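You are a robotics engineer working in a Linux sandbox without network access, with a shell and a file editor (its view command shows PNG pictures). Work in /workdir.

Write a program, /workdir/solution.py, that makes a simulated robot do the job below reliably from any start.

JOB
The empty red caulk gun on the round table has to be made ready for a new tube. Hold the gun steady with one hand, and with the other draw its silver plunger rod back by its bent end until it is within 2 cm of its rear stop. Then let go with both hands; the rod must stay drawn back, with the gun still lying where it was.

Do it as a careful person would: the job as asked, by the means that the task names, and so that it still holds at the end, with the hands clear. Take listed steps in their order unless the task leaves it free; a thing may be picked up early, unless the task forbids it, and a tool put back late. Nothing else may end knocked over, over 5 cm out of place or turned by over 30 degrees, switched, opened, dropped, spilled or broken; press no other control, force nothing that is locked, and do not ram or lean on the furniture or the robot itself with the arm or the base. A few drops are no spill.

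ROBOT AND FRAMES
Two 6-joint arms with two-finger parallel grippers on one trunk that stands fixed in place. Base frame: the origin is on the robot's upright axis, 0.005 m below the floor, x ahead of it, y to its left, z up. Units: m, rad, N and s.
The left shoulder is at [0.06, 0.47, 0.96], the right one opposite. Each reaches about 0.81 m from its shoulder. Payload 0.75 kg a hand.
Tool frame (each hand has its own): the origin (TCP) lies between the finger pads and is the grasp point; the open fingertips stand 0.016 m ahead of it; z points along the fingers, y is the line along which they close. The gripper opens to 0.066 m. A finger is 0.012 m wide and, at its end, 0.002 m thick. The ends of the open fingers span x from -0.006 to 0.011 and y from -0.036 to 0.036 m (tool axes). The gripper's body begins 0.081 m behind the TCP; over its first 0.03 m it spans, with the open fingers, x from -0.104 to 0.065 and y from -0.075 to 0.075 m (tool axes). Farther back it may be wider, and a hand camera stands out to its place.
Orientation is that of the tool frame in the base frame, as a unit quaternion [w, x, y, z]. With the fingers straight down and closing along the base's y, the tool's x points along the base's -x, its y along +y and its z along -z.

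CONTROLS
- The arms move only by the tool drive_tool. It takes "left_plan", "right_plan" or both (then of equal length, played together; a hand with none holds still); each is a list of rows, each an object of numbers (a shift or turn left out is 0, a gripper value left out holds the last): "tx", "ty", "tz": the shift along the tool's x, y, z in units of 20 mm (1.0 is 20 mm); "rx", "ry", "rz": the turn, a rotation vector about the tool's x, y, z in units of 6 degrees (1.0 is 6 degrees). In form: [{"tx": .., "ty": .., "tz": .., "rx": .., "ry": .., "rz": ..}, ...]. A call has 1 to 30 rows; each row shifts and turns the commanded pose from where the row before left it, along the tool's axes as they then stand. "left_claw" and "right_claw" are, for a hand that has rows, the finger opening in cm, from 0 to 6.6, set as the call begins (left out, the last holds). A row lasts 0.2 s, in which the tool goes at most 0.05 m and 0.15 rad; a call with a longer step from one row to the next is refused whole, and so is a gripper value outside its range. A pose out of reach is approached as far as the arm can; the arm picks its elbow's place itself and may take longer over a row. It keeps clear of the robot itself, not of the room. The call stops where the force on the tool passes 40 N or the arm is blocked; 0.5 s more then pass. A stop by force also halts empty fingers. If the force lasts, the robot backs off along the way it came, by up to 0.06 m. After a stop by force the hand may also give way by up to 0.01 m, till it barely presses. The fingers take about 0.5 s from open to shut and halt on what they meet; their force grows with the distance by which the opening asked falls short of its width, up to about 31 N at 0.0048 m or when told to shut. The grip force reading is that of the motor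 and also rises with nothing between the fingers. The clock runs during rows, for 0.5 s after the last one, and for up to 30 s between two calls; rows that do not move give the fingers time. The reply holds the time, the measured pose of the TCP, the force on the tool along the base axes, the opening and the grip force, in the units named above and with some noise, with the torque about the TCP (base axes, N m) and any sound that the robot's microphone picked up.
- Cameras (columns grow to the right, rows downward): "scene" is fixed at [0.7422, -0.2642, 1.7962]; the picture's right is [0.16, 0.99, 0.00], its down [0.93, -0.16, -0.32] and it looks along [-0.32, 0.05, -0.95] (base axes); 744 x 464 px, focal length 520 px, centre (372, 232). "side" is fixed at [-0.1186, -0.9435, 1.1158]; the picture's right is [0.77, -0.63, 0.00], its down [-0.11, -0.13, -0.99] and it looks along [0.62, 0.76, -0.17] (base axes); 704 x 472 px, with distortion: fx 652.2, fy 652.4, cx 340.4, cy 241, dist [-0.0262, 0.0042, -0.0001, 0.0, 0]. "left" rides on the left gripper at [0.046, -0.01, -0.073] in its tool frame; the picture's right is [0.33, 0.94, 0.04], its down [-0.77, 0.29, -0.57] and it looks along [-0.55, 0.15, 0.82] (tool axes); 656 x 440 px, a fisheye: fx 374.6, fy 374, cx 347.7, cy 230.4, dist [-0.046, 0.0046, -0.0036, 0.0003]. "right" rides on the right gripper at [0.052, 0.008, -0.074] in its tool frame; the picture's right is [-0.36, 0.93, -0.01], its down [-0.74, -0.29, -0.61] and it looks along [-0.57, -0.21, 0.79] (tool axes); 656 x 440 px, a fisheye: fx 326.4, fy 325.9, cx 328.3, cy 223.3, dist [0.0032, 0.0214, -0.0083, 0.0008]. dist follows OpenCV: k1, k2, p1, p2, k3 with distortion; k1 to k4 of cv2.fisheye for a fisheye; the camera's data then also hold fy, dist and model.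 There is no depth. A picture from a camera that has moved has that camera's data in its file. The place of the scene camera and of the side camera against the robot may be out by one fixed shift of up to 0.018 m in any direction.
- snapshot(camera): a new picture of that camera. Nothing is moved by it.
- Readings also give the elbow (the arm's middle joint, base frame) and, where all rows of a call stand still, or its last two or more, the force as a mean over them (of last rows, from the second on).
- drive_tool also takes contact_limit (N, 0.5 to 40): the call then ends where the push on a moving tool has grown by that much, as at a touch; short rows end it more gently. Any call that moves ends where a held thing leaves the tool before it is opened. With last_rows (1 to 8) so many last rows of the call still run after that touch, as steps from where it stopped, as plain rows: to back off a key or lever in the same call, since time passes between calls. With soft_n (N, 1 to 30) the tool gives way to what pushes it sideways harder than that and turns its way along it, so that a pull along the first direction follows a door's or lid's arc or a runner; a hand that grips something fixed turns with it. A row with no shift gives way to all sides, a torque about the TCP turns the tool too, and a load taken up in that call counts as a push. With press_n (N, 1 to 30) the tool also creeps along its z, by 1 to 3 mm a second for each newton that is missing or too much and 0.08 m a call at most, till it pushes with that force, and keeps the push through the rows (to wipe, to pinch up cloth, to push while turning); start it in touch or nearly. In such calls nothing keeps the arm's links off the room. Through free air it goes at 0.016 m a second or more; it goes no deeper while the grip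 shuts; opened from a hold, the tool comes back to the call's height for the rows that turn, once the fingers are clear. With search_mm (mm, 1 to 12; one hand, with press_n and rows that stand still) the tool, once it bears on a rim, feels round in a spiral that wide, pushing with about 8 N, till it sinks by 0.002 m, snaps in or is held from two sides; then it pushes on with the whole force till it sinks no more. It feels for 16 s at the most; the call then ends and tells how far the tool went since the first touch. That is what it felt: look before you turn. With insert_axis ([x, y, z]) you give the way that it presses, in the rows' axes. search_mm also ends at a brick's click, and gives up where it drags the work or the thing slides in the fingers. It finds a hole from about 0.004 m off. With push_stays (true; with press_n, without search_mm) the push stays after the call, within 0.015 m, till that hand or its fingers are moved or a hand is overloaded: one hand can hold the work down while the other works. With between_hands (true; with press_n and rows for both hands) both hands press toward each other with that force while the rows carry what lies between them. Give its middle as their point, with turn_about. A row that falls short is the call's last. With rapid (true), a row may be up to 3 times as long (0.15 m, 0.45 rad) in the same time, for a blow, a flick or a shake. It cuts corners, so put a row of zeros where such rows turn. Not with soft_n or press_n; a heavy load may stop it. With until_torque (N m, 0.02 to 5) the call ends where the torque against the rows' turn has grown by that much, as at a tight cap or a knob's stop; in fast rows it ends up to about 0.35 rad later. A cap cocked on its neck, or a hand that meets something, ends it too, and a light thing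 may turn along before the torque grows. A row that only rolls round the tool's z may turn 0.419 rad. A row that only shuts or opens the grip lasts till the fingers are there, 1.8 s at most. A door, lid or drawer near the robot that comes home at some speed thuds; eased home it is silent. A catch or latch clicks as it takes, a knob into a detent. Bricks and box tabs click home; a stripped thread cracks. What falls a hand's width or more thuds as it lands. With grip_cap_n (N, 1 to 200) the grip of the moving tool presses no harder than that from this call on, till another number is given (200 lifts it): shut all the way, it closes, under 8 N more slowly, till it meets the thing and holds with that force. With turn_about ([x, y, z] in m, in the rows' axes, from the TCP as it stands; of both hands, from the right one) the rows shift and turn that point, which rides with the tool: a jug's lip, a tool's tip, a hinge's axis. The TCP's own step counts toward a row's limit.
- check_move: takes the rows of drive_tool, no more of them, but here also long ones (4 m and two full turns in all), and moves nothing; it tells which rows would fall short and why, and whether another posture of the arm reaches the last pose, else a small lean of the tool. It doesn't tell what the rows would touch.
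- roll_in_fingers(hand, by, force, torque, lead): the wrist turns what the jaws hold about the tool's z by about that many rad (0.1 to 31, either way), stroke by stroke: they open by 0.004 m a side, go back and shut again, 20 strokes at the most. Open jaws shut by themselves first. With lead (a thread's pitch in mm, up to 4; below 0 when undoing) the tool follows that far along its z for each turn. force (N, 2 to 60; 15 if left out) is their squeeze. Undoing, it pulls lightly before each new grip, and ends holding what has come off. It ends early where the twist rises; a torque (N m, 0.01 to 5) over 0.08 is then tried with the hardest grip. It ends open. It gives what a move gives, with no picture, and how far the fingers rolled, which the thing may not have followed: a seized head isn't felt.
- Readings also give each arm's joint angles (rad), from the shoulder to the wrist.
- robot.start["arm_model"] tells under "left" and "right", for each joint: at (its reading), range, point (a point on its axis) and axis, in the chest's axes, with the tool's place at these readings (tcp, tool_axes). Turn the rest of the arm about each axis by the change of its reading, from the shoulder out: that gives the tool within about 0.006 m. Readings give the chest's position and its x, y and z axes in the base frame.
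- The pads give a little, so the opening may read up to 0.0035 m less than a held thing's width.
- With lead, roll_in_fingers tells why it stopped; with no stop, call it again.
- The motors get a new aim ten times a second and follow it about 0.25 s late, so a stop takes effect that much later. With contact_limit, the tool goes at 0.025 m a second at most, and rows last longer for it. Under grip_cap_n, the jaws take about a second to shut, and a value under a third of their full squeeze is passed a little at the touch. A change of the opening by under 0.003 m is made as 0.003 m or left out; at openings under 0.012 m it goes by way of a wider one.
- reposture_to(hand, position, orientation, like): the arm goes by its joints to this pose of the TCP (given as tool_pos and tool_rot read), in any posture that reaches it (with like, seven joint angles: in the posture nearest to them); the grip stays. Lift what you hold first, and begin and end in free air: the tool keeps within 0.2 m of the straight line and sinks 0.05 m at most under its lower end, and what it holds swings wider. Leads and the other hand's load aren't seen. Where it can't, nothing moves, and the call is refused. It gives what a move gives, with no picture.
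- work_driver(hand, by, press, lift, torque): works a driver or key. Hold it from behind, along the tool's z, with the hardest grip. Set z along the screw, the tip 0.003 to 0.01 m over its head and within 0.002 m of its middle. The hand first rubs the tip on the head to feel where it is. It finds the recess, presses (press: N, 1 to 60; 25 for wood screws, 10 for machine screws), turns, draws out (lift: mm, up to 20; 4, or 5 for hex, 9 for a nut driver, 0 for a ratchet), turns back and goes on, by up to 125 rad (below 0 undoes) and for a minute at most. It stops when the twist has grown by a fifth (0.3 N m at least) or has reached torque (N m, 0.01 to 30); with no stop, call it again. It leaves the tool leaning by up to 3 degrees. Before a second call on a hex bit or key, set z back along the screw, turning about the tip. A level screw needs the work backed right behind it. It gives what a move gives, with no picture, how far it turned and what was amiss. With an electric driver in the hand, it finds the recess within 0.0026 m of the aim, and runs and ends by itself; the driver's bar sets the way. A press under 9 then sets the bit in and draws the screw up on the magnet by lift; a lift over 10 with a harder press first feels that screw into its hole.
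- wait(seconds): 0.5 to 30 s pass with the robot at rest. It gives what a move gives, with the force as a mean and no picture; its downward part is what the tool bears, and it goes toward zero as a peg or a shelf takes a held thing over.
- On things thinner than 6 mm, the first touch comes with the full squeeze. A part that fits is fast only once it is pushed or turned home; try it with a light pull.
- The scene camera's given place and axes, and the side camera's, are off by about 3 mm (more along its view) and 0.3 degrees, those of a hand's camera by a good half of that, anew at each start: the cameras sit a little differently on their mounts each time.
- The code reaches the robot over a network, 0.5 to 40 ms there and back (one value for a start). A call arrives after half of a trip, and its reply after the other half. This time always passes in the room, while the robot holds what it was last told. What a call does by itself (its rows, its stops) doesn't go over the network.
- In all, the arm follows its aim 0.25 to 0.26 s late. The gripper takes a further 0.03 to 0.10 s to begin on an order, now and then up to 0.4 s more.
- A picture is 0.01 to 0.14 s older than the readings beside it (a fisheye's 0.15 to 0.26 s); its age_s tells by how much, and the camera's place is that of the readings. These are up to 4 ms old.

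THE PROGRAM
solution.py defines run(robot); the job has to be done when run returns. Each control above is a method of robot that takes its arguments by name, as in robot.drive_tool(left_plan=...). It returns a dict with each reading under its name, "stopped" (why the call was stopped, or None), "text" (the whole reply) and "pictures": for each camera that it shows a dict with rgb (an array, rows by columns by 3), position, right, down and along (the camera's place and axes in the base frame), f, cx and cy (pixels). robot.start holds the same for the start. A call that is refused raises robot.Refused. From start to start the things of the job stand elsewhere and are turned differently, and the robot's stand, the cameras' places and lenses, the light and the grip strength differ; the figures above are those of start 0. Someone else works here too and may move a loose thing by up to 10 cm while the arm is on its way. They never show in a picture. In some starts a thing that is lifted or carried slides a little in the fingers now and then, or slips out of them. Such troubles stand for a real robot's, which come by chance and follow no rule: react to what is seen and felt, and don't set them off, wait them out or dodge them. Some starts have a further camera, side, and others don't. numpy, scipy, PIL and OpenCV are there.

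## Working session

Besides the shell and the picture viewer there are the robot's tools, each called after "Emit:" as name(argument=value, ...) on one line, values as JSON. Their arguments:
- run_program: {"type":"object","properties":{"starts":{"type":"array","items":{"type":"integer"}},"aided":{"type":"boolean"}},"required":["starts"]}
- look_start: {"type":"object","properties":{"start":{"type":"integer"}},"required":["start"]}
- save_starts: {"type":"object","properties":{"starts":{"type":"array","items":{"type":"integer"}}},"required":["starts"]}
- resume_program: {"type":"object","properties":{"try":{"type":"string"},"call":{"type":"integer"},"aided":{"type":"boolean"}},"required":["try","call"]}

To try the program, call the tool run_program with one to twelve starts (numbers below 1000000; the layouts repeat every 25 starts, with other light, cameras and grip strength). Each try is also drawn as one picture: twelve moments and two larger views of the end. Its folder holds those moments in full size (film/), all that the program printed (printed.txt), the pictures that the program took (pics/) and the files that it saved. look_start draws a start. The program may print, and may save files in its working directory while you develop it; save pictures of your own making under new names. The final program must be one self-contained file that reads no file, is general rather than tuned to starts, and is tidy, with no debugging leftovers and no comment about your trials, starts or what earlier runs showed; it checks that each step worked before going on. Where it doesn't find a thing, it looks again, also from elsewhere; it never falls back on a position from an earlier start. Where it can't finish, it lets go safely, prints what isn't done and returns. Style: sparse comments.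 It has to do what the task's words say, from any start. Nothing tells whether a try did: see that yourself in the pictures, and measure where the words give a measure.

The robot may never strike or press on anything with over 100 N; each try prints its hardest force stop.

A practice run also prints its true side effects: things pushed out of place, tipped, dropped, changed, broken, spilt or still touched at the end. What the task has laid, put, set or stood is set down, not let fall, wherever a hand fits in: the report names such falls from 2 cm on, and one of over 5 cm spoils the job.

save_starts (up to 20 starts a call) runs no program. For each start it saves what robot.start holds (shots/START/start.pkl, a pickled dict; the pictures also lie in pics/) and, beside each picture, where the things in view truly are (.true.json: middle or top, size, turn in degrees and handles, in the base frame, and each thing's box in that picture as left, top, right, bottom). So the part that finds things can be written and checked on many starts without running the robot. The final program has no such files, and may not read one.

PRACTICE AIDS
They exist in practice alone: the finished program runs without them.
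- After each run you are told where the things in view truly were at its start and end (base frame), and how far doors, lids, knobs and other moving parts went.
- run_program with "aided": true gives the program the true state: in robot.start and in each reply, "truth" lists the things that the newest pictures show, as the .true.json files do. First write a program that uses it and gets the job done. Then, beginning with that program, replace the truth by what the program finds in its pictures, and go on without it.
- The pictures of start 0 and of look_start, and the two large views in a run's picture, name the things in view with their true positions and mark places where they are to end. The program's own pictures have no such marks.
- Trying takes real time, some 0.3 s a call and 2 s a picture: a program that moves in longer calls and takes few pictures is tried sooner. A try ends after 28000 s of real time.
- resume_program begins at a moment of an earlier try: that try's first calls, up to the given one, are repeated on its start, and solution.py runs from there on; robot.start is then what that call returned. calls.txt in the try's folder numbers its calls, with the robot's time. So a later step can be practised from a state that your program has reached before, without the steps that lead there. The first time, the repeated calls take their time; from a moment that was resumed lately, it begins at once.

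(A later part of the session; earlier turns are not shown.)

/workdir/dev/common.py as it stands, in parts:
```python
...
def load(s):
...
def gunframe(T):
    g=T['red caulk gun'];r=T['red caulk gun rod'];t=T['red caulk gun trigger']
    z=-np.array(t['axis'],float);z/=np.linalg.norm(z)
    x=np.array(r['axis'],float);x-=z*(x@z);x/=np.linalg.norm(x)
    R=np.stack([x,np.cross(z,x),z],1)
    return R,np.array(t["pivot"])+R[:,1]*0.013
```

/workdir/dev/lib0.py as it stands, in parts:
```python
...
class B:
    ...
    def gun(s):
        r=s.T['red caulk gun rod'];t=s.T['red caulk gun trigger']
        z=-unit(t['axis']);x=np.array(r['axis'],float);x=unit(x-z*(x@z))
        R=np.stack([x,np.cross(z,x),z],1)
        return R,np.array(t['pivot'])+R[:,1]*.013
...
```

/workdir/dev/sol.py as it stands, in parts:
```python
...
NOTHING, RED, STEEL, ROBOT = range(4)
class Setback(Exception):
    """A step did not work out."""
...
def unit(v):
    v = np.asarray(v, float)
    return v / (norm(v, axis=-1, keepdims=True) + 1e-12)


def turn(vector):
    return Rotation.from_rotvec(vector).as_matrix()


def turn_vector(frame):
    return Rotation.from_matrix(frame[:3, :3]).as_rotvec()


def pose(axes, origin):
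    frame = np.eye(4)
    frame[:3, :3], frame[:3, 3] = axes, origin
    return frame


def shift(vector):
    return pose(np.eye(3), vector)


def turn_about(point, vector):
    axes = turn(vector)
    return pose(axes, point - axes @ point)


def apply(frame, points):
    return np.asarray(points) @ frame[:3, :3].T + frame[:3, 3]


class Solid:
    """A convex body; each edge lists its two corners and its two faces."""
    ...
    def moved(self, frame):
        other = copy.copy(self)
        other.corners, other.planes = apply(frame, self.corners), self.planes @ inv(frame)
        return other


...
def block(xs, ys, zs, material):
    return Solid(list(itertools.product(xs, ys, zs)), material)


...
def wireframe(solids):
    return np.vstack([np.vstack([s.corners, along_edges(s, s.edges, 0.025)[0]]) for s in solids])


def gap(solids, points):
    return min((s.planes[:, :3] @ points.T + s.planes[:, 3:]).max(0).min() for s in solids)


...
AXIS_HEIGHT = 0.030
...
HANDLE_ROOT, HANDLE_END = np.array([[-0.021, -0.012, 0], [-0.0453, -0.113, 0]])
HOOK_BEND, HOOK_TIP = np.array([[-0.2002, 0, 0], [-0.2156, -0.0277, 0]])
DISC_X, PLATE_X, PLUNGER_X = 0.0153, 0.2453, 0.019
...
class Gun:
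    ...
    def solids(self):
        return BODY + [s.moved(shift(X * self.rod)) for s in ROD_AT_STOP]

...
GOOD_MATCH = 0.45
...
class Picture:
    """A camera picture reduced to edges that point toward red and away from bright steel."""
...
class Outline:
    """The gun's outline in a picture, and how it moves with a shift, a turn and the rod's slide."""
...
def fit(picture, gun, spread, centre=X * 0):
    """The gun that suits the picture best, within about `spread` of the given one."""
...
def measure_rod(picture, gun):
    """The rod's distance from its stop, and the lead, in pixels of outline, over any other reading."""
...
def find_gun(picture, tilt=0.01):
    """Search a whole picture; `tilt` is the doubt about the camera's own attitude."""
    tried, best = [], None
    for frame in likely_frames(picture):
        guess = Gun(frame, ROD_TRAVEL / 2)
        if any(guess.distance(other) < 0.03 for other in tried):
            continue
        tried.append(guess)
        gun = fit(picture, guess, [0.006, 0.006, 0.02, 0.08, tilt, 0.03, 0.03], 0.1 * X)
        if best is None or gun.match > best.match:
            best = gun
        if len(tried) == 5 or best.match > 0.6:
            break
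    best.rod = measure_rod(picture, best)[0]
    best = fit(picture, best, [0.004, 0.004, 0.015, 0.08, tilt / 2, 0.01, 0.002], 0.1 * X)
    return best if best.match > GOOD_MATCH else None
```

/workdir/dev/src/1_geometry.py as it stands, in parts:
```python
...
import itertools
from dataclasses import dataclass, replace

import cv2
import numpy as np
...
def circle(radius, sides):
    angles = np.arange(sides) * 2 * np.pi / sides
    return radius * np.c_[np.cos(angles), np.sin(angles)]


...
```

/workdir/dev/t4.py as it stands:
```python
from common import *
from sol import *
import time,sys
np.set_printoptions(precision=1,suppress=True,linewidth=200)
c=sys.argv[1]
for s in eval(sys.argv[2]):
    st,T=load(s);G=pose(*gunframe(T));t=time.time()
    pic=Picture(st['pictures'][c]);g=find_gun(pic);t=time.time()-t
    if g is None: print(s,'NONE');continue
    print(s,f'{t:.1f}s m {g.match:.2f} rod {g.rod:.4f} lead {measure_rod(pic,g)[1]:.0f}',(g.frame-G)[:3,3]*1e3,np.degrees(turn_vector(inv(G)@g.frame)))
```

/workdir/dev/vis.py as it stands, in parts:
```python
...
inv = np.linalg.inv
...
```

```bash
cd /workdir/dev/src && python3 - <<'EOF'
s=open('2_vision.py').read()
s=s.replace('''    best.rod = measure_rod(picture, best)[0]
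    best = fit(picture, best, [0.004, 0.004, 0.015, 0.08, tilt / 2, 0.01, 0.002], 0.1 * X)
''','''    sight = unit(apply(best.frame, 0.1 * X) - picture.eye)
    best = max((fit(picture, Gun(shift(sight * depth) @ best.frame, best.rod),
                    [0.004, 0.004, 0.012, 0.08, tilt / 2, 0.01, 0.01], 0.1 * X) for depth in (-0.035, 0, 0.035)),
               key=lambda gun: gun.match)
    best.rod = measure_rod(picture, best)[0]
''')
open('2_vision.py','w').write(s)
EOF
cat > 3_arms.py <<'EOF'
# ---------------------------------------------------------------- arms

JOINTS = [0, 1, 3, 4, 5, 6]
JOINT_LAG = np.array([0.004, 0.020, 0.015, 0.007, 0.008, 0.005])  # by friction, either way
FULL_OPENING = 0.066
HAND_BODY = [
    block((-0.033, 0.033), (-0.075, 0.075), (-0.100, -0.075), ROBOT),
    block((-0.035, 0.035), (-0.040, 0.040), (-0.230, -0.100), ROBOT),
    block((-0.104, -0.035), (-0.025, 0.025), (-0.135, -0.085), ROBOT),
    block((0.033, 0.067), (-0.028, 0.028), (-0.097, -0.067), ROBOT),
]


def fingers(opening, margin=0.0):
    sections = [(0.016 + margin, 0.0065, 0.003), (-0.038, 0.016, 0.030), (-0.081, 0.016, 0.034)]
    return [Solid([(x * (half + margin), side * (opening / 2 + y), z) for z, half, thick in sections
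                   for x in (-1, 1) for y in (-margin, thick + margin)], ROBOT) for side in (-1, 1)]


class Kinematics:
    """Waist, shoulder, elbow and a three-axis wrist, from the robot's own arm model."""

    def __init__(self, start, name):
        model = start["arm_model"][name]
        chest = pose(np.transpose(start["chest axes"]), start["chest position"])
        self.rest, self.limits, points, axes = (
            np.array(model[key], float)[JOINTS] for key in ("at", "range", "point", "axis"))
        self.points, self.axes = apply(chest, points), unit(axes @ chest[:3, :3].T)
        self.shoulder, self.elbow, self.wrist = self.points[[1, 2, 4]]
        self.tool = chest @ pose(np.transpose(model["tool_axes"]), model["tcp"])
        self.limits += np.outer(JOINT_LAG + 0.005, [1, -1])
        self.limits[3] = self.limits[3].clip(-1.9, 1.9)
        self.limits[4, 0] = 0.15  # the wrist stays bent one way, clear of its singularity

    def forward(self, joints):
        frame = np.eye(4)
        for point, vector in zip(self.points, self.axes * (joints - self.rest)[:, None]):
            frame = frame @ turn_about(point, vector)
        return frame @ self.tool

    def arm_angles(self, wrist):
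        upper, fore = norm(self.elbow - self.shoulder), norm(self.wrist - self.elbow)
        d = wrist - self.shoulder
        r = norm(d)
        if not 0.1 < r < upper + fore:
            return None
        return np.array([np.arctan2(d[1], d[0]) * self.axes[0, 2],
                         -np.arcsin(d[2] / r) - np.arccos((upper ** 2 + r ** 2 - fore ** 2) / (2 * upper * r)),
                         -np.arccos((upper ** 2 + fore ** 2 - r ** 2) / (2 * upper * fore))])

    def solve(self, tool):
        change = tool @ inv(self.tool)
        angles = self.arm_angles(apply(change, self.wrist))
        if angles is None:
            return None
        arm = angles - self.arm_angles(self.wrist)
        waist, shoulder, elbow = turn(self.axes[:3] * arm[:, None])
        bend = turn(self.axes[4] * self.rest[4])
        basis = np.stack([self.axes[3], self.axes[4], np.cross(self.axes[3], self.axes[4])], 1)
        m = (waist @ shoulder @ elbow @ basis).T @ change[:3, :3] @ bend @ basis
        roll, pitch = np.arctan2(m[1, 0], -m[2, 0]), np.arccos(m[0, 0].clip(-1, 1))
        twist = np.arctan2(m[0, 1], m[0, 2]) * np.sign(self.axes[5] @ bend @ self.axes[3])
        joints = (self.rest + np.r_[arm, roll, pitch - self.rest[4], twist] + np.pi) % (2 * np.pi) - np.pi
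        return joints if ((self.limits[:, 0] < joints) & (joints < self.limits[:, 1])).all() else None

    def solve_near(self, tool, give=0.008):
        """As solve, but the hand may lean between its pads and fall short by `give`."""
        for short in np.linspace(0, give, 5):
            for lean in np.radians([0, 2, -2, 4, -4, 6, -6, 9, -9, 12, -12]):
                joints = self.solve(tool @ turn_about(0.012 * Z, Y * lean) @ shift(-Z * short))
                if joints is not None:
                    return joints
        raise Setback("a pose is out of reach")

    def strain(self, tool):
        """How awkward a pose is for the arm; infinite where it is out of reach."""
        joints = self.solve(tool)
        if joints is None:
            return np.inf
        wrist_out = norm((apply(tool @ inv(self.tool), self.wrist) - self.shoulder)[:2])
        excess = [(joints[1] - self.limits[1, 1] + 0.3) / 0.2, (0.7 - joints[2]) / 0.3, (0.6 - joints[4]) / 0.4,
                  (abs(joints[3]) - 1.0) / 0.5, (joints[4] - 1.8) / 0.2, (abs(joints[5]) - 2.5) / 0.2,
                  (0.27 - wrist_out) / 0.06]
        return (np.maximum(excess, 0) ** 2).sum()


class Arm:
    def __init__(self, robot, name):
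        self.robot, self.name = robot, name
        self.model = Kinematics(robot.start, name)
        self.slack = np.zeros(6)  # how far the command is ahead of each joint
        self.read(robot.start)

    def read(self, reply):
        w, x, y, z = reply[f"{self.name}_tool_rot"]
        self.tool = pose(Rotation.from_quat([x, y, z, w]).as_matrix(), reply[f"{self.name}_tool_pos"])
        self.joints = np.array(reply[f"{self.name}_joint angles"])[JOINTS]
        self.width = reply[f"{self.name}_width"]
        self.force = np.array(reply[f"{self.name}_ft_force"])

    def drive(self, rows, opening=None):
        order = {f"{self.name}_plan": rows}
        if opening is not None:
            order[f"{self.name}_claw"] = round(100 * min(opening, FULL_OPENING), 2)
        reply = self.robot.drive_tool(**order)
        self.read(reply)
        return reply["stopped"]

    def set_opening(self, opening):
        self.drive([{"tx": 0.0}] * 5, opening)

    def move(self, joints, pace=0.03, opening=None):
        """Go straight in joint space, leading each joint by its lag; tells why it stopped, if it did."""
        while True:
            start, travel = self.joints, joints - self.joints
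            probes = [self.model.forward(start + travel * t) for t in np.linspace(0, 1, 9)]
            hops = [inv(a) @ b for a, b in zip(probes, probes[1:])]
            count = int(8 * max(max(norm(h[:3, 3]) / pace, norm(turn_vector(h)) / 0.12) for h in hops)) + 1
            aim, rows = start + self.slack, []
            for t in np.arange(1, min(count, 24) + 1) / count:
                last, aim = aim, start + travel * t + np.clip(self.slack + 5 * travel * t, -JOINT_LAG, JOINT_LAG)
                rows += rows_between(self.model.forward(last), self.model.forward(aim))
            stopped = self.drive((rows + [{"tx": 0.0}] * 2)[:30], opening)
            self.slack = np.clip(aim - self.joints, -JOINT_LAG, JOINT_LAG) * (not stopped)
            if stopped or count <= 24:
                return stopped

    def go(self, tool, pace=0.03, opening=None):
        stopped = self.move(self.model.solve_near(tool), pace, opening)
        if stopped:
            raise Setback(stopped)

    def park(self):
        place = self.model.shoulder * [1, 0.75, 1] + [0.26, 0, 0.08]
        self.go(pose(np.diag([-1.0, 1.0, -1.0]), place), opening=FULL_OPENING)


def rows_between(start, end):
    step = inv(start) @ end
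    count = int(max(norm(step[:3, 3]) / 0.048, norm(turn_vector(step)) / 0.145)) + 1
    spin = turn_vector(step) / count
    rows = (np.r_[step[:3, 3] @ turn(spin * i) / count / 0.02, np.degrees(spin) / 6] for i in range(count))
    return [dict(zip(("tx", "ty", "tz", "rx", "ry", "rz"), row.tolist())) for row in rows]


EOF
cat > 4_grips.py <<'EOF'
# ---------------------------------------------------------------- choosing the grips

FINGERTIP = 0.016
LOOKOUT = 0.12


@dataclass
class Grip:
    part: str
    frame: np.ndarray  # the tool in the gun's frame, with the rod at its stop
    thickness: float
    opening: float
    cost: float

    def tool(self, gun, standoff=0.0):
        """The tool's pose on its way in; farther out it stands more upright, to see the gun."""
        frame = gun.frame @ shift(X * gun.rod * (self.part == "hook")) @ self.frame
        excess = max(0.0, np.arccos(np.clip(-frame[2, 2], -1, 1)) - np.radians(30))
        rise = turn(unit(np.cross(Z, frame[:3, 2])) * excess * min(1.0, standoff / LOOKOUT))
        return pose(rise @ frame[:3, :3], frame[:3, 3]) @ shift(-Z * standoff)


def pinches(place, approach, across):
    return [pose(np.stack([np.cross(y, approach), y, approach], 1), place) for y in (across, -across)]


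def holding_grips():
    on_handle = HANDLE_ROOT + 0.58 * (HANDLE_END - HANDLE_ROOT) + 0.004 * Z
    across_handle = unit(np.cross(Z, HANDLE_END - HANDLE_ROOT))
    for lean in np.radians(np.arange(-64, 65, 4)):
        cost = 0.6 * lean ** 2
        for frame in pinches(on_handle, turn(across_handle * lean) @ -Z, across_handle):
            yield Grip("handle", frame, 0.0184, 0.048, cost)
        approach = turn(X * lean) @ -Z
        for side in (-1, 1):
            if approach[1] * side < 0.1:
                tip = np.array([PLATE_X, 0.018 * side + 0.010 * approach[1], -0.003])
                for frame in pinches(tip - FINGERTIP * approach, approach, X):
                    yield Grip("front plate", frame, 0.0034, 0.036, cost + 0.3)
        for depth, extra in ((0.008, 1.5), (0.0, 2.2), (-0.008, 3.5)):
            tip = np.array([DISC_X, depth * approach[1], 0.0125 + 0.006 * abs(approach[1])])
            for frame in pinches(tip - FINGERTIP * approach, approach, X):
                yield Grip("rear disc", frame, 0.005, 0.036, cost + extra)


def hook_grips():
    along = unit(HOOK_TIP - HOOK_BEND)
    for roll, lean in itertools.product(np.radians(np.arange(-40, 41, 10)), np.radians(np.arange(-60, 61, 6))):
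        spin = turn(along * roll)
        across = spin @ np.cross(Z, along)
        approach = turn(across * lean) @ spin @ -Z
        for frame in pinches(HOOK_BEND + 0.016 * along - 0.004 * approach, approach, across):
            yield Grip("hook", frame, 0.0058, 0.036, 1.5 * roll ** 2 + 1.5 * lean ** 2)


def shortfall(clearance, wanted, least):
    return np.inf if clearance < least else 3 * (max(0.0, wanted - clearance) / (wanted - least)) ** 2


class Option:
    """One hand taking one grip, with the room it needs and a cost for how awkward it is."""

    def __init__(self, arm, grip, gun, hand, points):
        self.arm, self.grip = arm, grip
        self.tools = [grip.tool(gun, standoff) for standoff in (0, 0.05, LOOKOUT)]
        if grip.part == "hook":
            self.tools += [grip.tool(replace(gun, rod=rod)) for rod in (gun.rod / 2, -0.01)]
        self.cost = grip.cost + max(arm.model.strain(tool) for tool in self.tools)
        if np.isfinite(self.cost):
            self.solids = [solid.moved(self.tools[0]) for solid in hand]
            self.swept = np.vstack([apply(tool, points) for tool in self.tools])
            bulk = apply(self.tools[0], points[points[:, 2] < -0.06])
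            self.cost += shortfall(bulk[:, 2].min() - gun.frame[2, 3] + AXIS_HEIGHT, 0.03, 0.008)
            self.cost += shortfall(gap(gun.solids(), apply(inv(gun.frame), bulk)), 0.02, 0.005)
            self.cost += 2 * max(0.0, 0.7 - share_in_view(self.tools[0], gun))


def share_in_view(tool, gun):
    """Roughly how much of the gun lies on the side of the hand that its camera faces."""
    marks = np.vstack([np.linspace(-0.05 * X, PLATE_X * X, 8), np.linspace(HANDLE_ROOT, HANDLE_END, 3)])
    rays = unit(apply(inv(tool) @ gun.frame, marks) - [0.05, 0, -0.073])
    return np.mean((rays[:, 0] < 0.05) & (rays @ [-0.57, 0, 0.82] > 0.55))


def options(arm, grips, gun):
    hands = {opening: HAND_BODY + fingers(opening) for opening in {grip.opening for grip in grips}}
    points = {opening: wireframe(hand) for opening, hand in hands.items()}
    found = (Option(arm, grip, gun, hands[grip.opening], points[grip.opening]) for grip in grips)
    return sorted((option for option in found if np.isfinite(option.cost)), key=lambda option: option.cost)


def choose_grips(arms, gun):
    """The least awkward pair of a hand on the gun and a hand on the hook."""
    best, lowest = None, np.inf
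    for holder, puller in itertools.permutations(arms):
        pulls = options(puller, list(hook_grips()), gun)
        holds = options(holder, list(holding_grips()), gun) if pulls else []
        for hold, pull in itertools.product(holds, pulls):
            cost = hold.cost + pull.cost
            if cost < lowest and not arms_cross(hold, pull):
                cost += shortfall(gap(hold.solids, pull.swept), 0.045, 0.015)
                if cost < lowest:
                    best, lowest = (hold, pull), cost
    if best is None:
        raise Setback("the gun lies where the two hands cannot both reach it")
    return best


def arms_cross(hold, pull):
    def shadow(option):
        return np.vstack([np.linspace(option.arm.model.shoulder, apply(tool, -0.2 * Z), 15)[:, :2]
                          for tool in option.tools])
    return norm(shadow(hold)[:, None] - shadow(pull), axis=2).min() < 0.11


EOF
cd .. && cat src/[1234]*.py > sol.py && cat > t5.py <<'EOF'
from common import *
from sol import *
import time,sys,types
np.set_printoptions(precision=2,suppress=True,linewidth=250)
for s in range(25):
    st,T=load(s);g=Gun(pose(*gunframe(T)),.12);t=time.time()
    r=types.SimpleNamespace(start=st);arms=[Arm(r,h) for h in('left','right')]
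    try:h,p=choose_grips(arms,g)
    except Setback as e: print(s,e);continue
    print(s,f'{time.time()-t:.1f}s',h.arm.name[0],h.grip.part,f'{h.cost:.1f}',h.grip.frame[:3,2],h.arm.model.solve(h.tools[0])[1:],'|',f'{p.cost:.1f}',p.grip.frame[:3,2],p.grip.frame[1,0].round(1),p.arm.model.solve(p.tools[-1])[1:],f'gap {gap(h.solids,p.swept):.3f}')
EOF
python3 t5.py; python3 t4.py scene '[3,19,28]'
```

```text
0 1.0s r handle 0.8 [ 0.15  0.62 -0.77] [ 1.01  1.08 -0.5   0.43  0.71] | 0.4 [ 0.08 -0.51 -0.86] -0.7 [0.58 1.91 0.73 0.86 0.18] gap 0.018
1 1.5s r front plate 2.0 [ 0.    0.69 -0.72] [ 1.08  0.97  0.8   0.56 -1.16] | 0.0 [ 0.  0. -1.] -0.9 [0.57 1.82 0.   0.76 1.44] gap 0.177
2 1.0s r handle 0.7 [ 0.15  0.62 -0.77] [ 0.96  1.18 -0.55  0.37  0.75] | 0.5 [ 0.08 -0.51 -0.86] -0.7 [0.61 1.85 0.73 0.87 0.22] gap 0.018
3 2.7s l rear disc 3.6 [ 0.   -0.83 -0.56] [ 1.15  0.8   0.85  1.23 -1.8 ] | 0.8 [ 0.24  0.44 -0.87] -0.8 [ 0.99  1.19 -0.86  0.53  1.4 ] gap 0.034
4 2.0s r front plate 3.2 [ 0.    0.64 -0.77] [ 1.17  0.81  0.82  0.45 -1.07] | 0.0 [ 0.  0. -1.] -0.9 [ 0.42  2.15 -0.3   0.64  1.69] gap 0.177
5 1.0s r front plate 1.2 [ 0.    0.53 -0.85] [ 0.98  1.08  0.2   0.54 -0.34] | 0.1 [ 0.2   0.01 -0.98] -0.9 [0.57 1.85 0.12 0.53 0.65] gap 0.194
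6 1.3s r front plate 0.8 [ 0.    0.28 -0.96] [ 0.86  1.3   0.29  0.56 -0.61] | 0.1 [ 0.2   0.01 -0.98] -0.9 [ 0.62  1.83 -0.44  0.54  1.6 ] gap 0.194
7 1.3s r front plate 1.2 [ 0.    0.41 -0.91] [ 1.01  1.05  0.46  0.57 -0.81] | 0.1 [ 0.15 -0.08 -0.98] -0.9 [ 0.59  1.86 -0.26  0.56  1.5 ] gap 0.190
8 2.1s r rear disc 1.6 [ 0.    0.41 -0.91] [0.86 1.19 0.26 0.72 2.54] | 2.1 [ 0.73  0.17 -0.66] 0.9 [ 0.72  1.84 -1.36  0.81  0.24] gap 0.031
9 0.8s l rear disc 5.1 [ 0.   -0.79 -0.62] [ 1.17  0.76  0.19  0.31 -0.23] | 1.4 [-0.08  0.51 -0.86] 0.7 [0.32 2.52 0.93 0.67 1.21] gap 0.032
10 0.8s l front plate 2.9 [ 0.   -0.74 -0.67] [ 1.15  0.87  0.67  0.39 -0.86] | 0.0 [ 0.  0. -1.] -0.9 [ 0.37  2.23 -0.    0.54 -1.06] gap 0.177
11 1.0s r front plate 1.7 [ 0.    0.64 -0.77] [ 1.05  0.99  0.56  0.52 -0.83] | 0.5 [ 0.35 -0.07 -0.93] -0.9 [0.63 1.76 0.32 0.43 0.65] gap 0.209
12 1.6s r front plate 2.9 [ 0.    0.74 -0.67] [ 1.16  0.83  0.92  0.72 -1.37] | 0.3 [ 0.39  0.02 -0.92] -0.9 [ 0.61  1.79 -0.55  0.48  2.18] gap 0.214
13 1.0s r front plate 1.5 [ 0.    0.59 -0.81] [ 1.01  1.07  0.38  0.48 -0.59] | 0.1 [ 0.2   0.01 -0.98] -0.9 [0.58 1.86 0.06 0.5  0.85] gap 0.194
14 0.8s l rear disc 7.4 [ 0.   -0.83 -0.56] [ 1.19  0.8  -0.21  0.17  0.23] | 0.7 [ 0.11  0.51 -0.85] -0.7 [ 0.38  2.5   1.05  0.64 -2.35] gap 0.035
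15 1.2s r handle 0.6 [ 0.14  0.57 -0.81] [ 0.92  1.25 -0.34  0.37  0.49] | 0.6 [ 0.02 -0.58 -0.81] -0.7 [0.6  1.96 0.89 0.85 0.19] gap 0.018
16 1.4s r front plate 1.1 [ 0.    0.41 -0.91] [ 0.99  1.06  0.48  0.6  -0.84] | 0.0 [ 0.15 -0.08 -0.98] -0.9 [ 0.54  1.92 -0.28  0.58  1.63] gap 0.190
17 2.6s r rear disc 1.6 [ 0.    0.34 -0.94] [0.92 1.09 0.23 0.85 2.49] | 1.8 [ 0.73  0.17 -0.66] 0.9 [ 0.8   1.69 -1.23  0.88  0.16] gap 0.031
18 1.2s r front plate 2.4 [ 0.    0.69 -0.72] [ 1.1   0.94  0.55  0.42 -0.74] | 0.0 [ 0.  0. -1.] -0.9 [0.47 2.02 0.   0.65 1.03] gap 0.177
19 0.5s l front plate 0.7 [ 0.   -0.28 -0.96] [ 0.84  1.24 -0.31  1.1   1.76] | 3.2 [-0.21 -0.65 -0.73] 0.6 [1.16 0.79 0.12 0.45 0.09] gap 0.143
20 1.0s r front plate 1.6 [ 0.    0.59 -0.81] [ 1.05  0.96  0.35  0.56 -0.57] | 0.0 [ 0.15 -0.08 -0.98] -0.9 [0.54 1.89 0.2  0.58 0.74] gap 0.190
21 0.7s l front plate 0.7 [ 0.   -0.34 -0.94] [ 0.9   1.16 -0.14  0.76  0.38] | 0.0 [ 0.  0. -1.] -0.9 [ 0.58  1.78 -0.    0.78 -1.93] gap 0.177
22 0.8s l front plate 2.6 [ 0.   -0.69 -0.72] [ 1.13  0.89  0.38  0.39 -0.51] | 0.2 [-0.05  0.26 -0.96] -0.8 [ 0.31  2.45  0.51  0.54 -1.7 ] gap 0.167
23 0.6s l front plate 0.7 [ 0.   -0.28 -0.96] [ 0.89  1.16 -0.31  1.04  1.48] | 0.5 [ 0.  0. -1.] 0.9 [0.84 1.28 0.   1.03 0.33] gap 0.177
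24 0.8s r front plate 0.9 [ 0.    0.34 -0.94] [ 0.9   1.17  0.01  0.72 -0.03] | 0.0 [ 0.05  0.09 -0.99] -0.9 [ 0.57  1.84 -0.1   0.65  0.73] gap 0.181
3 2.2s m 0.84 rod 0.1200 lead 82 [-0.1  6.4 -2.9] [-1.   1.6  0.1]
19 2.3s m 0.79 rod 0.1200 lead 84 [-10.9  -4.3 -21. ] [-0.4 -0.  -0.2]
28 2.2s m 0.80 rod 0.1200 lead 72 [ 2.6  9.  -2.2] [-5.9  1.4  0.2]
```

```bash
cd /workdir/dev && ls . src && cd src && python3 - <<'EOF'
s=open('4_grips.py').read()
s=s.replace('''    def __init__(self, arm, grip, gun, hand, points):''','''    def __init__(self, arm, grip, gun):''')
s=s.replace('''            self.solids = [solid.moved(self.tools[0]) for solid in hand]
''','''            points = hand_points(grip.opening)
            self.solids = [solid.moved(self.tools[0]) for solid in HAND_BODY + fingers(grip.thickness)]
''')
s=s.replace('''    hands = {opening: HAND_BODY + fingers(opening) for opening in {grip.opening for grip in grips}}
    points = {opening: wireframe(hand) for opening, hand in hands.items()}
    found = (Option(arm, grip, gun, hands[grip.opening], points[grip.opening]) for grip in grips)
''','''    found = (Option(arm, grip, gun) for grip in grips)
''')
s=s.replace('0.0058, 0.036, 1.5','0.0058, 0.032, 1.5')
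open('4_grips.py','w').write(s)
s=open('3_arms.py').read()
s=s.replace('def fingers(','@lru_cache\ndef fingers(')
s=s.replace('class Kinematics:','''@lru_cache
def hand_points(opening):
    return wireframe(HAND_BODY + fingers(opening))


class Kinematics:''')
open('3_arms.py','w').write(s)
s=open('1_geometry.py').read()
s=s.replace('from dataclasses import dataclass, replace\n','from dataclasses import dataclass, replace\nfrom functools import lru_cache\n')
open('1_geometry.py','w').write(s)
EOF
cat > 5_job.py <<'EOF'
# ---------------------------------------------------------------- the job

class Job:
    def __init__(self, robot):
        self.robot = robot
        self.arms = [Arm(robot, name) for name in ("left", "right")]

    def picture(self, name):
        screens = []
        for arm in self.arms:
            parts = fingers(arm.width, 0.004) + ([] if arm.name == name else HAND_BODY)
            screens += [part.moved(arm.tool) for part in parts]
        return Picture(self.robot.snapshot(camera=name)["pictures"][name], screens)

    def survey(self):
        for arm in self.arms:
            arm.park()
        gun = find_gun(self.picture("scene"))
        if gun is None:
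            raise Setback("the gun was not found")
        return gun

    def sight(self, arm, gun, spread):
        """The gun as this hand sees it, which takes up the error of the arm's readings."""
        seen = fit(self.picture(arm.name), gun, spread, apply(inv(gun.frame), arm.tool[:3, 3]))
        if seen.match < GOOD_MATCH:
            raise Setback(f"the {arm.name} hand does not see the gun where it was")
        return seen

    def take(self, arm, grip, gun):
        arm.go(shift(0.06 * Z) @ grip.tool(gun, LOOKOUT), opening=FULL_OPENING)
        spread = [0.012] * 3 + [0.05] * 3 + [0.002]
        for standoff, tolerance in ((LOOKOUT, 0.02), (0.06, 0.008), (0.033, 0.004), (0.0, 0.003)):
            for _ in range(4):
                arm.go(grip.tool(gun, standoff), 0.015, grip.opening if standoff < 0.05 else None)
                gun = self.sight(arm, gun, spread)
                spread = [0.006] * 3 + [0.025] * 3 + [0.001]
                miss = (inv(grip.tool(gun, standoff)) @ arm.tool)[:3, 3]
                print('   miss', standoff, (miss * 1e3).round(1), np.degrees(turn_vector(inv(grip.tool(gun, standoff)) @ arm.tool)).round(1))
                if abs(miss).max() < tolerance:
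                    break
        arm.set_opening(0)
        return self.sight(arm, gun, spread)

    def attempt(self):
        gun = self.survey()
        hold, pull = choose_grips(self.arms, gun)
        print(hold.arm.name, hold.grip.part)
        held = self.take(hold.arm, hold.grip, gun)
        seen = self.take(pull.arm, pull.grip, gun)
        start = pull.arm.tool
        back = -unit(gun.frame[:3, 0] * [1, 1, 0])
        for d in (0.01, 0.02, 0.04, 0.06, 0.08, 0.10, 0.11, 0.12, 0.125, 0.13):
            pull.arm.move(pull.arm.model.solve_near(shift(back * d) @ start), 0.005)
            if d in (0.02, 0.06, 0.11, 0.13):
                for name, g in ((hold.arm.name, held), (pull.arm.name, seen), ("scene", gun)):
                    p = self.picture(name)
                    g = fit(p, replace(g, rod=max(0, gun.rod - d)), [0.006] * 3 + [0.025] * 3 + [0.006])
                    print('   rod', name, measure_rod(p, g))
        self.picture("side")
        for option in (pull, hold):
            option.arm.set_opening(option.grip.opening)
            option.arm.go(shift(0.01 * Z) @ option.arm.tool @ shift(-0.05 * Z), 0.01)
            option.arm.go(shift(0.10 * Z) @ option.arm.tool)
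            option.arm.park()
        find_gun(self.picture("scene"))


def run(robot):
    Job(robot).attempt()
EOF
cat > ../debug.py <<'EOF'


import pickle as _pk
np.set_printoptions(precision=4, suppress=True, linewidth=200)
_S = dict(n=0, call=0, truth='', depth=0)
class _Spy:
    def __init__(s, r): s._r = r; s.start = r.start; s.Refused = r.Refused
    def __getattr__(s, k):
        f = getattr(s._r, k)
        def g(**a):
            rep = f(**a); _S['call'] += 1
            T = {t['name']: t for t in rep.get('truth') or []}
            if 'red caulk gun' in T and 'red caulk gun rod' in T and k == 'snapshot':
                t = T['red caulk gun']; x = f"{t['centre']} yaw {t['yaw']} tilt {t['tilt']} rod {T['red caulk gun rod']['now']}"
                if x != _S['truth']: print('   TRUE', x)
                _S['truth'] = x
            if k == 'drive_tool':
                h = 'left' if 'left_plan' in a else 'right'; o = 'right' if h == 'left' else 'left'
                extra = [f'{q}: {rep[q]}' for q in rep if ' ' in q and not any(w in q for w in ('joint angles', 'chest', 'joints allow'))]
                print(_S['call'], h[0], len(a[h + '_plan']), rep[h + '_tool_pos'], 'F', np.round(rep[h + '_ft_force']).astype(int), np.round(rep[o + '_ft_force']).astype(int), 'w', rep[h + '_width'], rep[o + '_width'], rep['stopped'] or '', *extra)
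            return rep
        return g
_fit = fit
def fit(picture, gun, spread, centre=X * 0):
    g = _fit(picture, gun, spread, centre)
    if not _S['depth']: _log(picture, gun, spread, centre, g)
    return g
def _log(picture, gun, spread, centre, g):
    n = _S['call']; im = picture.camera['rgb'].copy()
    if g is not None:
        print(f'{n}  fit m {g.match:.2f} rod {g.rod:.4f}', g.frame[:3, 3], Rotation.from_matrix(g.frame[:3, :3]).as_euler('xyz', degrees=True).round(1), f'len {Outline(picture, g).lengths.sum():.0f}')
        for q in Outline(picture, g).pixels: cv2.circle(im, (int(q[0] * 4), int(q[1] * 4)), 3, (0, 255, 0), -1, cv2.LINE_AA, 2)
    cv2.putText(im, str(n), (5, 25), 0, .9, (255, 255, 0), 2)
    cv2.imwrite(f'fit{n:03d}.jpg', im[..., ::-1])
    _pk.dump(dict(camera=picture.camera, screens=[s.corners for s in picture.screens], prior=gun and (gun.frame, gun.rod), spread=spread, centre=centre, out=g and (g.frame, g.rod, g.match)), open(f'fit{n:03d}.pkl', 'wb'))
_find = find_gun
def find_gun(picture, *a, **k):
    _S['depth'] += 1
    g = _find(picture, *a, **k)
    _S['depth'] -= 1
    _log(picture, None, None, None, g)
    return g
def _sb(self, *a):
    print('SETBACK', *a); Exception.__init__(self, *a)
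Setback.__init__ = _sb
_run = run
def run(robot):
    import contextlib
    with open('log.txt', 'w') as f, contextlib.redirect_stdout(f):
        _run(_Spy(robot))
    print(*[l for l in open('log.txt') if l[0] not in ' 0123456789'], sep='', end='')
EOF
cd .. && cat > build.sh <<'EOF'
cd /workdir/dev; cat src/[1-5]*.py > sol.py
if [ "$1" = final ]; then cp sol.py ../solution.py; else cat sol.py debug.py > ../solution.py; fi
EOF
sh build.sh; python3 t5.py | cut -c1-175
```

```text
.:
a.txt
b.txt
calib.py
common.py
kin.py
lib0.py
m0.png
m1.png
p.pkl
sol.py
src
t1.py
t2.py
t3.py
t4.py
t5.py
vis.py

src:
1_geometry.py
2_vision.py
3_arms.py
4_grips.py
0 0.9s r handle 1.3 [ 0.17  0.72 -0.67] [ 0.99  1.2  -1.05  0.28  1.26] | 0.4 [ 0.08 -0.51 -0.86] -0.7 [0.58 1.91 0.73 0.86 0.18] gap 0.031
1 1.4s r front plate 2.0 [ 0.    0.69 -0.72] [ 1.08  0.97  0.8   0.56 -1.16] | 0.0 [ 0.  0. -1.] -0.9 [0.57 1.82 0.   0.76 1.44] gap 0.177
2 0.9s r handle 0.5 [ 0.14  0.57 -0.81] [ 0.98  1.11 -0.39  0.47  0.59] | 1.3 [ 0.32 -0.64 -0.7 ] -0.7 [ 0.63  2.01  1.22  0.86 -0.43] gap 0.030
3 2.2s r handle 1.1 [ 0.1   0.4  -0.91] [0.84 1.5  0.   0.21 0.02] | 2.0 [-0.26 -0.71 -0.66] 0.5 [ 0.69  1.85  0.87  0.94 -2.56] gap 0.025
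4 1.5s r handle 1.2 [ 0.12  0.52 -0.85] [ 0.91  1.38 -1.03  0.26  1.29] | 1.0 [-0.1  -0.71 -0.7 ] -0.5 [0.52 2.15 0.85 0.84 0.15] gap 0.028
5 0.8s r front plate 1.2 [ 0.    0.53 -0.85] [ 0.98  1.08  0.2   0.54 -0.34] | 0.1 [ 0.2   0.01 -0.98] -0.9 [0.57 1.85 0.12 0.53 0.65] gap 0.194
6 1.1s r front plate 0.8 [ 0.    0.28 -0.96] [ 0.86  1.3   0.29  0.56 -0.61] | 0.1 [ 0.2   0.01 -0.98] -0.9 [ 0.62  1.83 -0.44  0.54  1.6 ] gap 0.194
7 1.1s r front plate 1.2 [ 0.    0.41 -0.91] [ 1.01  1.05  0.46  0.57 -0.81] | 0.1 [ 0.15 -0.08 -0.98] -0.9 [ 0.59  1.86 -0.26  0.56  1.5 ] gap 0.190
8 2.1s r rear disc 1.6 [ 0.    0.41 -0.91] [0.86 1.19 0.26 0.72 2.54] | 2.1 [ 0.73  0.17 -0.66] 0.9 [ 0.72  1.84 -1.36  0.81  0.24] gap 0.031
9 0.8s l rear disc 5.1 [ 0.   -0.79 -0.62] [ 1.17  0.76  0.19  0.31 -0.23] | 1.4 [-0.08  0.51 -0.86] 0.7 [0.32 2.52 0.93 0.67 1.21] gap 0.032
10 0.7s l front plate 2.9 [ 0.   -0.74 -0.67] [ 1.15  0.87  0.67  0.39 -0.86] | 0.0 [ 0.  0. -1.] -0.9 [ 0.37  2.23 -0.    0.54 -1.06] gap 0.177
11 0.9s r front plate 1.7 [ 0.    0.64 -0.77] [ 1.05  0.99  0.56  0.52 -0.83] | 0.5 [ 0.35 -0.07 -0.93] -0.9 [0.63 1.76 0.32 0.43 0.65] gap 0.209
12 1.5s r front plate 2.9 [ 0.    0.74 -0.67] [ 1.16  0.83  0.92  0.72 -1.37] | 0.3 [ 0.39  0.02 -0.92] -0.9 [ 0.61  1.79 -0.55  0.48  2.18] gap 0.214
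13 0.9s r front plate 1.5 [ 0.    0.59 -0.81] [ 1.01  1.07  0.38  0.48 -0.59] | 0.1 [ 0.2   0.01 -0.98] -0.9 [0.58 1.86 0.06 0.5  0.85] gap 0.194
14 0.7s l rear disc 7.4 [ 0.   -0.83 -0.56] [ 1.19  0.8  -0.21  0.17  0.23] | 0.7 [ 0.11  0.51 -0.85] -0.7 [ 0.38  2.5   1.05  0.64 -2.35] gap 0.035
15 1.1s r handle 0.6 [ 0.14  0.57 -0.81] [ 0.92  1.25 -0.34  0.37  0.49] | 0.9 [-0.04 -0.65 -0.76] -0.6 [0.66 1.9  0.89 0.97 0.17] gap 0.028
16 1.2s r front plate 1.1 [ 0.    0.41 -0.91] [ 0.99  1.06  0.48  0.6  -0.84] | 0.0 [ 0.15 -0.08 -0.98] -0.9 [ 0.54  1.92 -0.28  0.58  1.63] gap 0.190
17 1.7s r handle 1.9 [ 0.12  0.52 -0.85] [0.67 1.8  0.78 0.19 2.16] | 1.1 [-0.04 -0.65 -0.76] -0.6 [0.72 1.78 1.21 0.66 0.5 ] gap 0.028
18 1.1s r handle 0.7 [ 0.16  0.68 -0.72] [ 0.93  1.32 -1.08  0.4   1.43] | 0.6 [ 0.02 -0.58 -0.81] -0.7 [0.61 1.93 0.74 0.96 0.08] gap 0.030
19 0.5s l front plate 0.7 [ 0.   -0.28 -0.96] [ 0.84  1.24 -0.31  1.1   1.76] | 3.2 [-0.21 -0.65 -0.73] 0.6 [1.16 0.79 0.12 0.45 0.09] gap 0.143
20 0.9s r front plate 1.6 [ 0.    0.59 -0.81] [ 1.05  0.96  0.35  0.56 -0.57] | 0.0 [ 0.15 -0.08 -0.98] -0.9 [0.54 1.89 0.2  0.58 0.74] gap 0.190
21 0.6s l front plate 0.7 [ 0.   -0.34 -0.94] [ 0.9   1.16 -0.14  0.76  0.38] | 0.0 [ 0.  0. -1.] -0.9 [ 0.58  1.78 -0.    0.78 -1.93] gap 0.177
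22 0.7s l front plate 2.6 [ 0.   -0.69 -0.72] [ 1.13  0.89  0.38  0.39 -0.51] | 0.2 [-0.05  0.26 -0.96] -0.8 [ 0.31  2.45  0.51  0.54 -1.7 ] gap 0.167
23 0.6s l front plate 0.7 [ 0.   -0.28 -0.96] [ 0.89  1.16 -0.31  1.04  1.48] | 0.5 [ 0.  0. -1.] 0.9 [0.84 1.28 0.   1.03 0.33] gap 0.177
24 0.8s r front plate 0.9 [ 0.    0.34 -0.94] [ 0.9   1.17  0.01  0.72 -0.03] | 0.0 [ 0.05  0.09 -0.99] -0.9 [ 0.57  1.84 -0.1   0.65  0.73] gap 0.181
```

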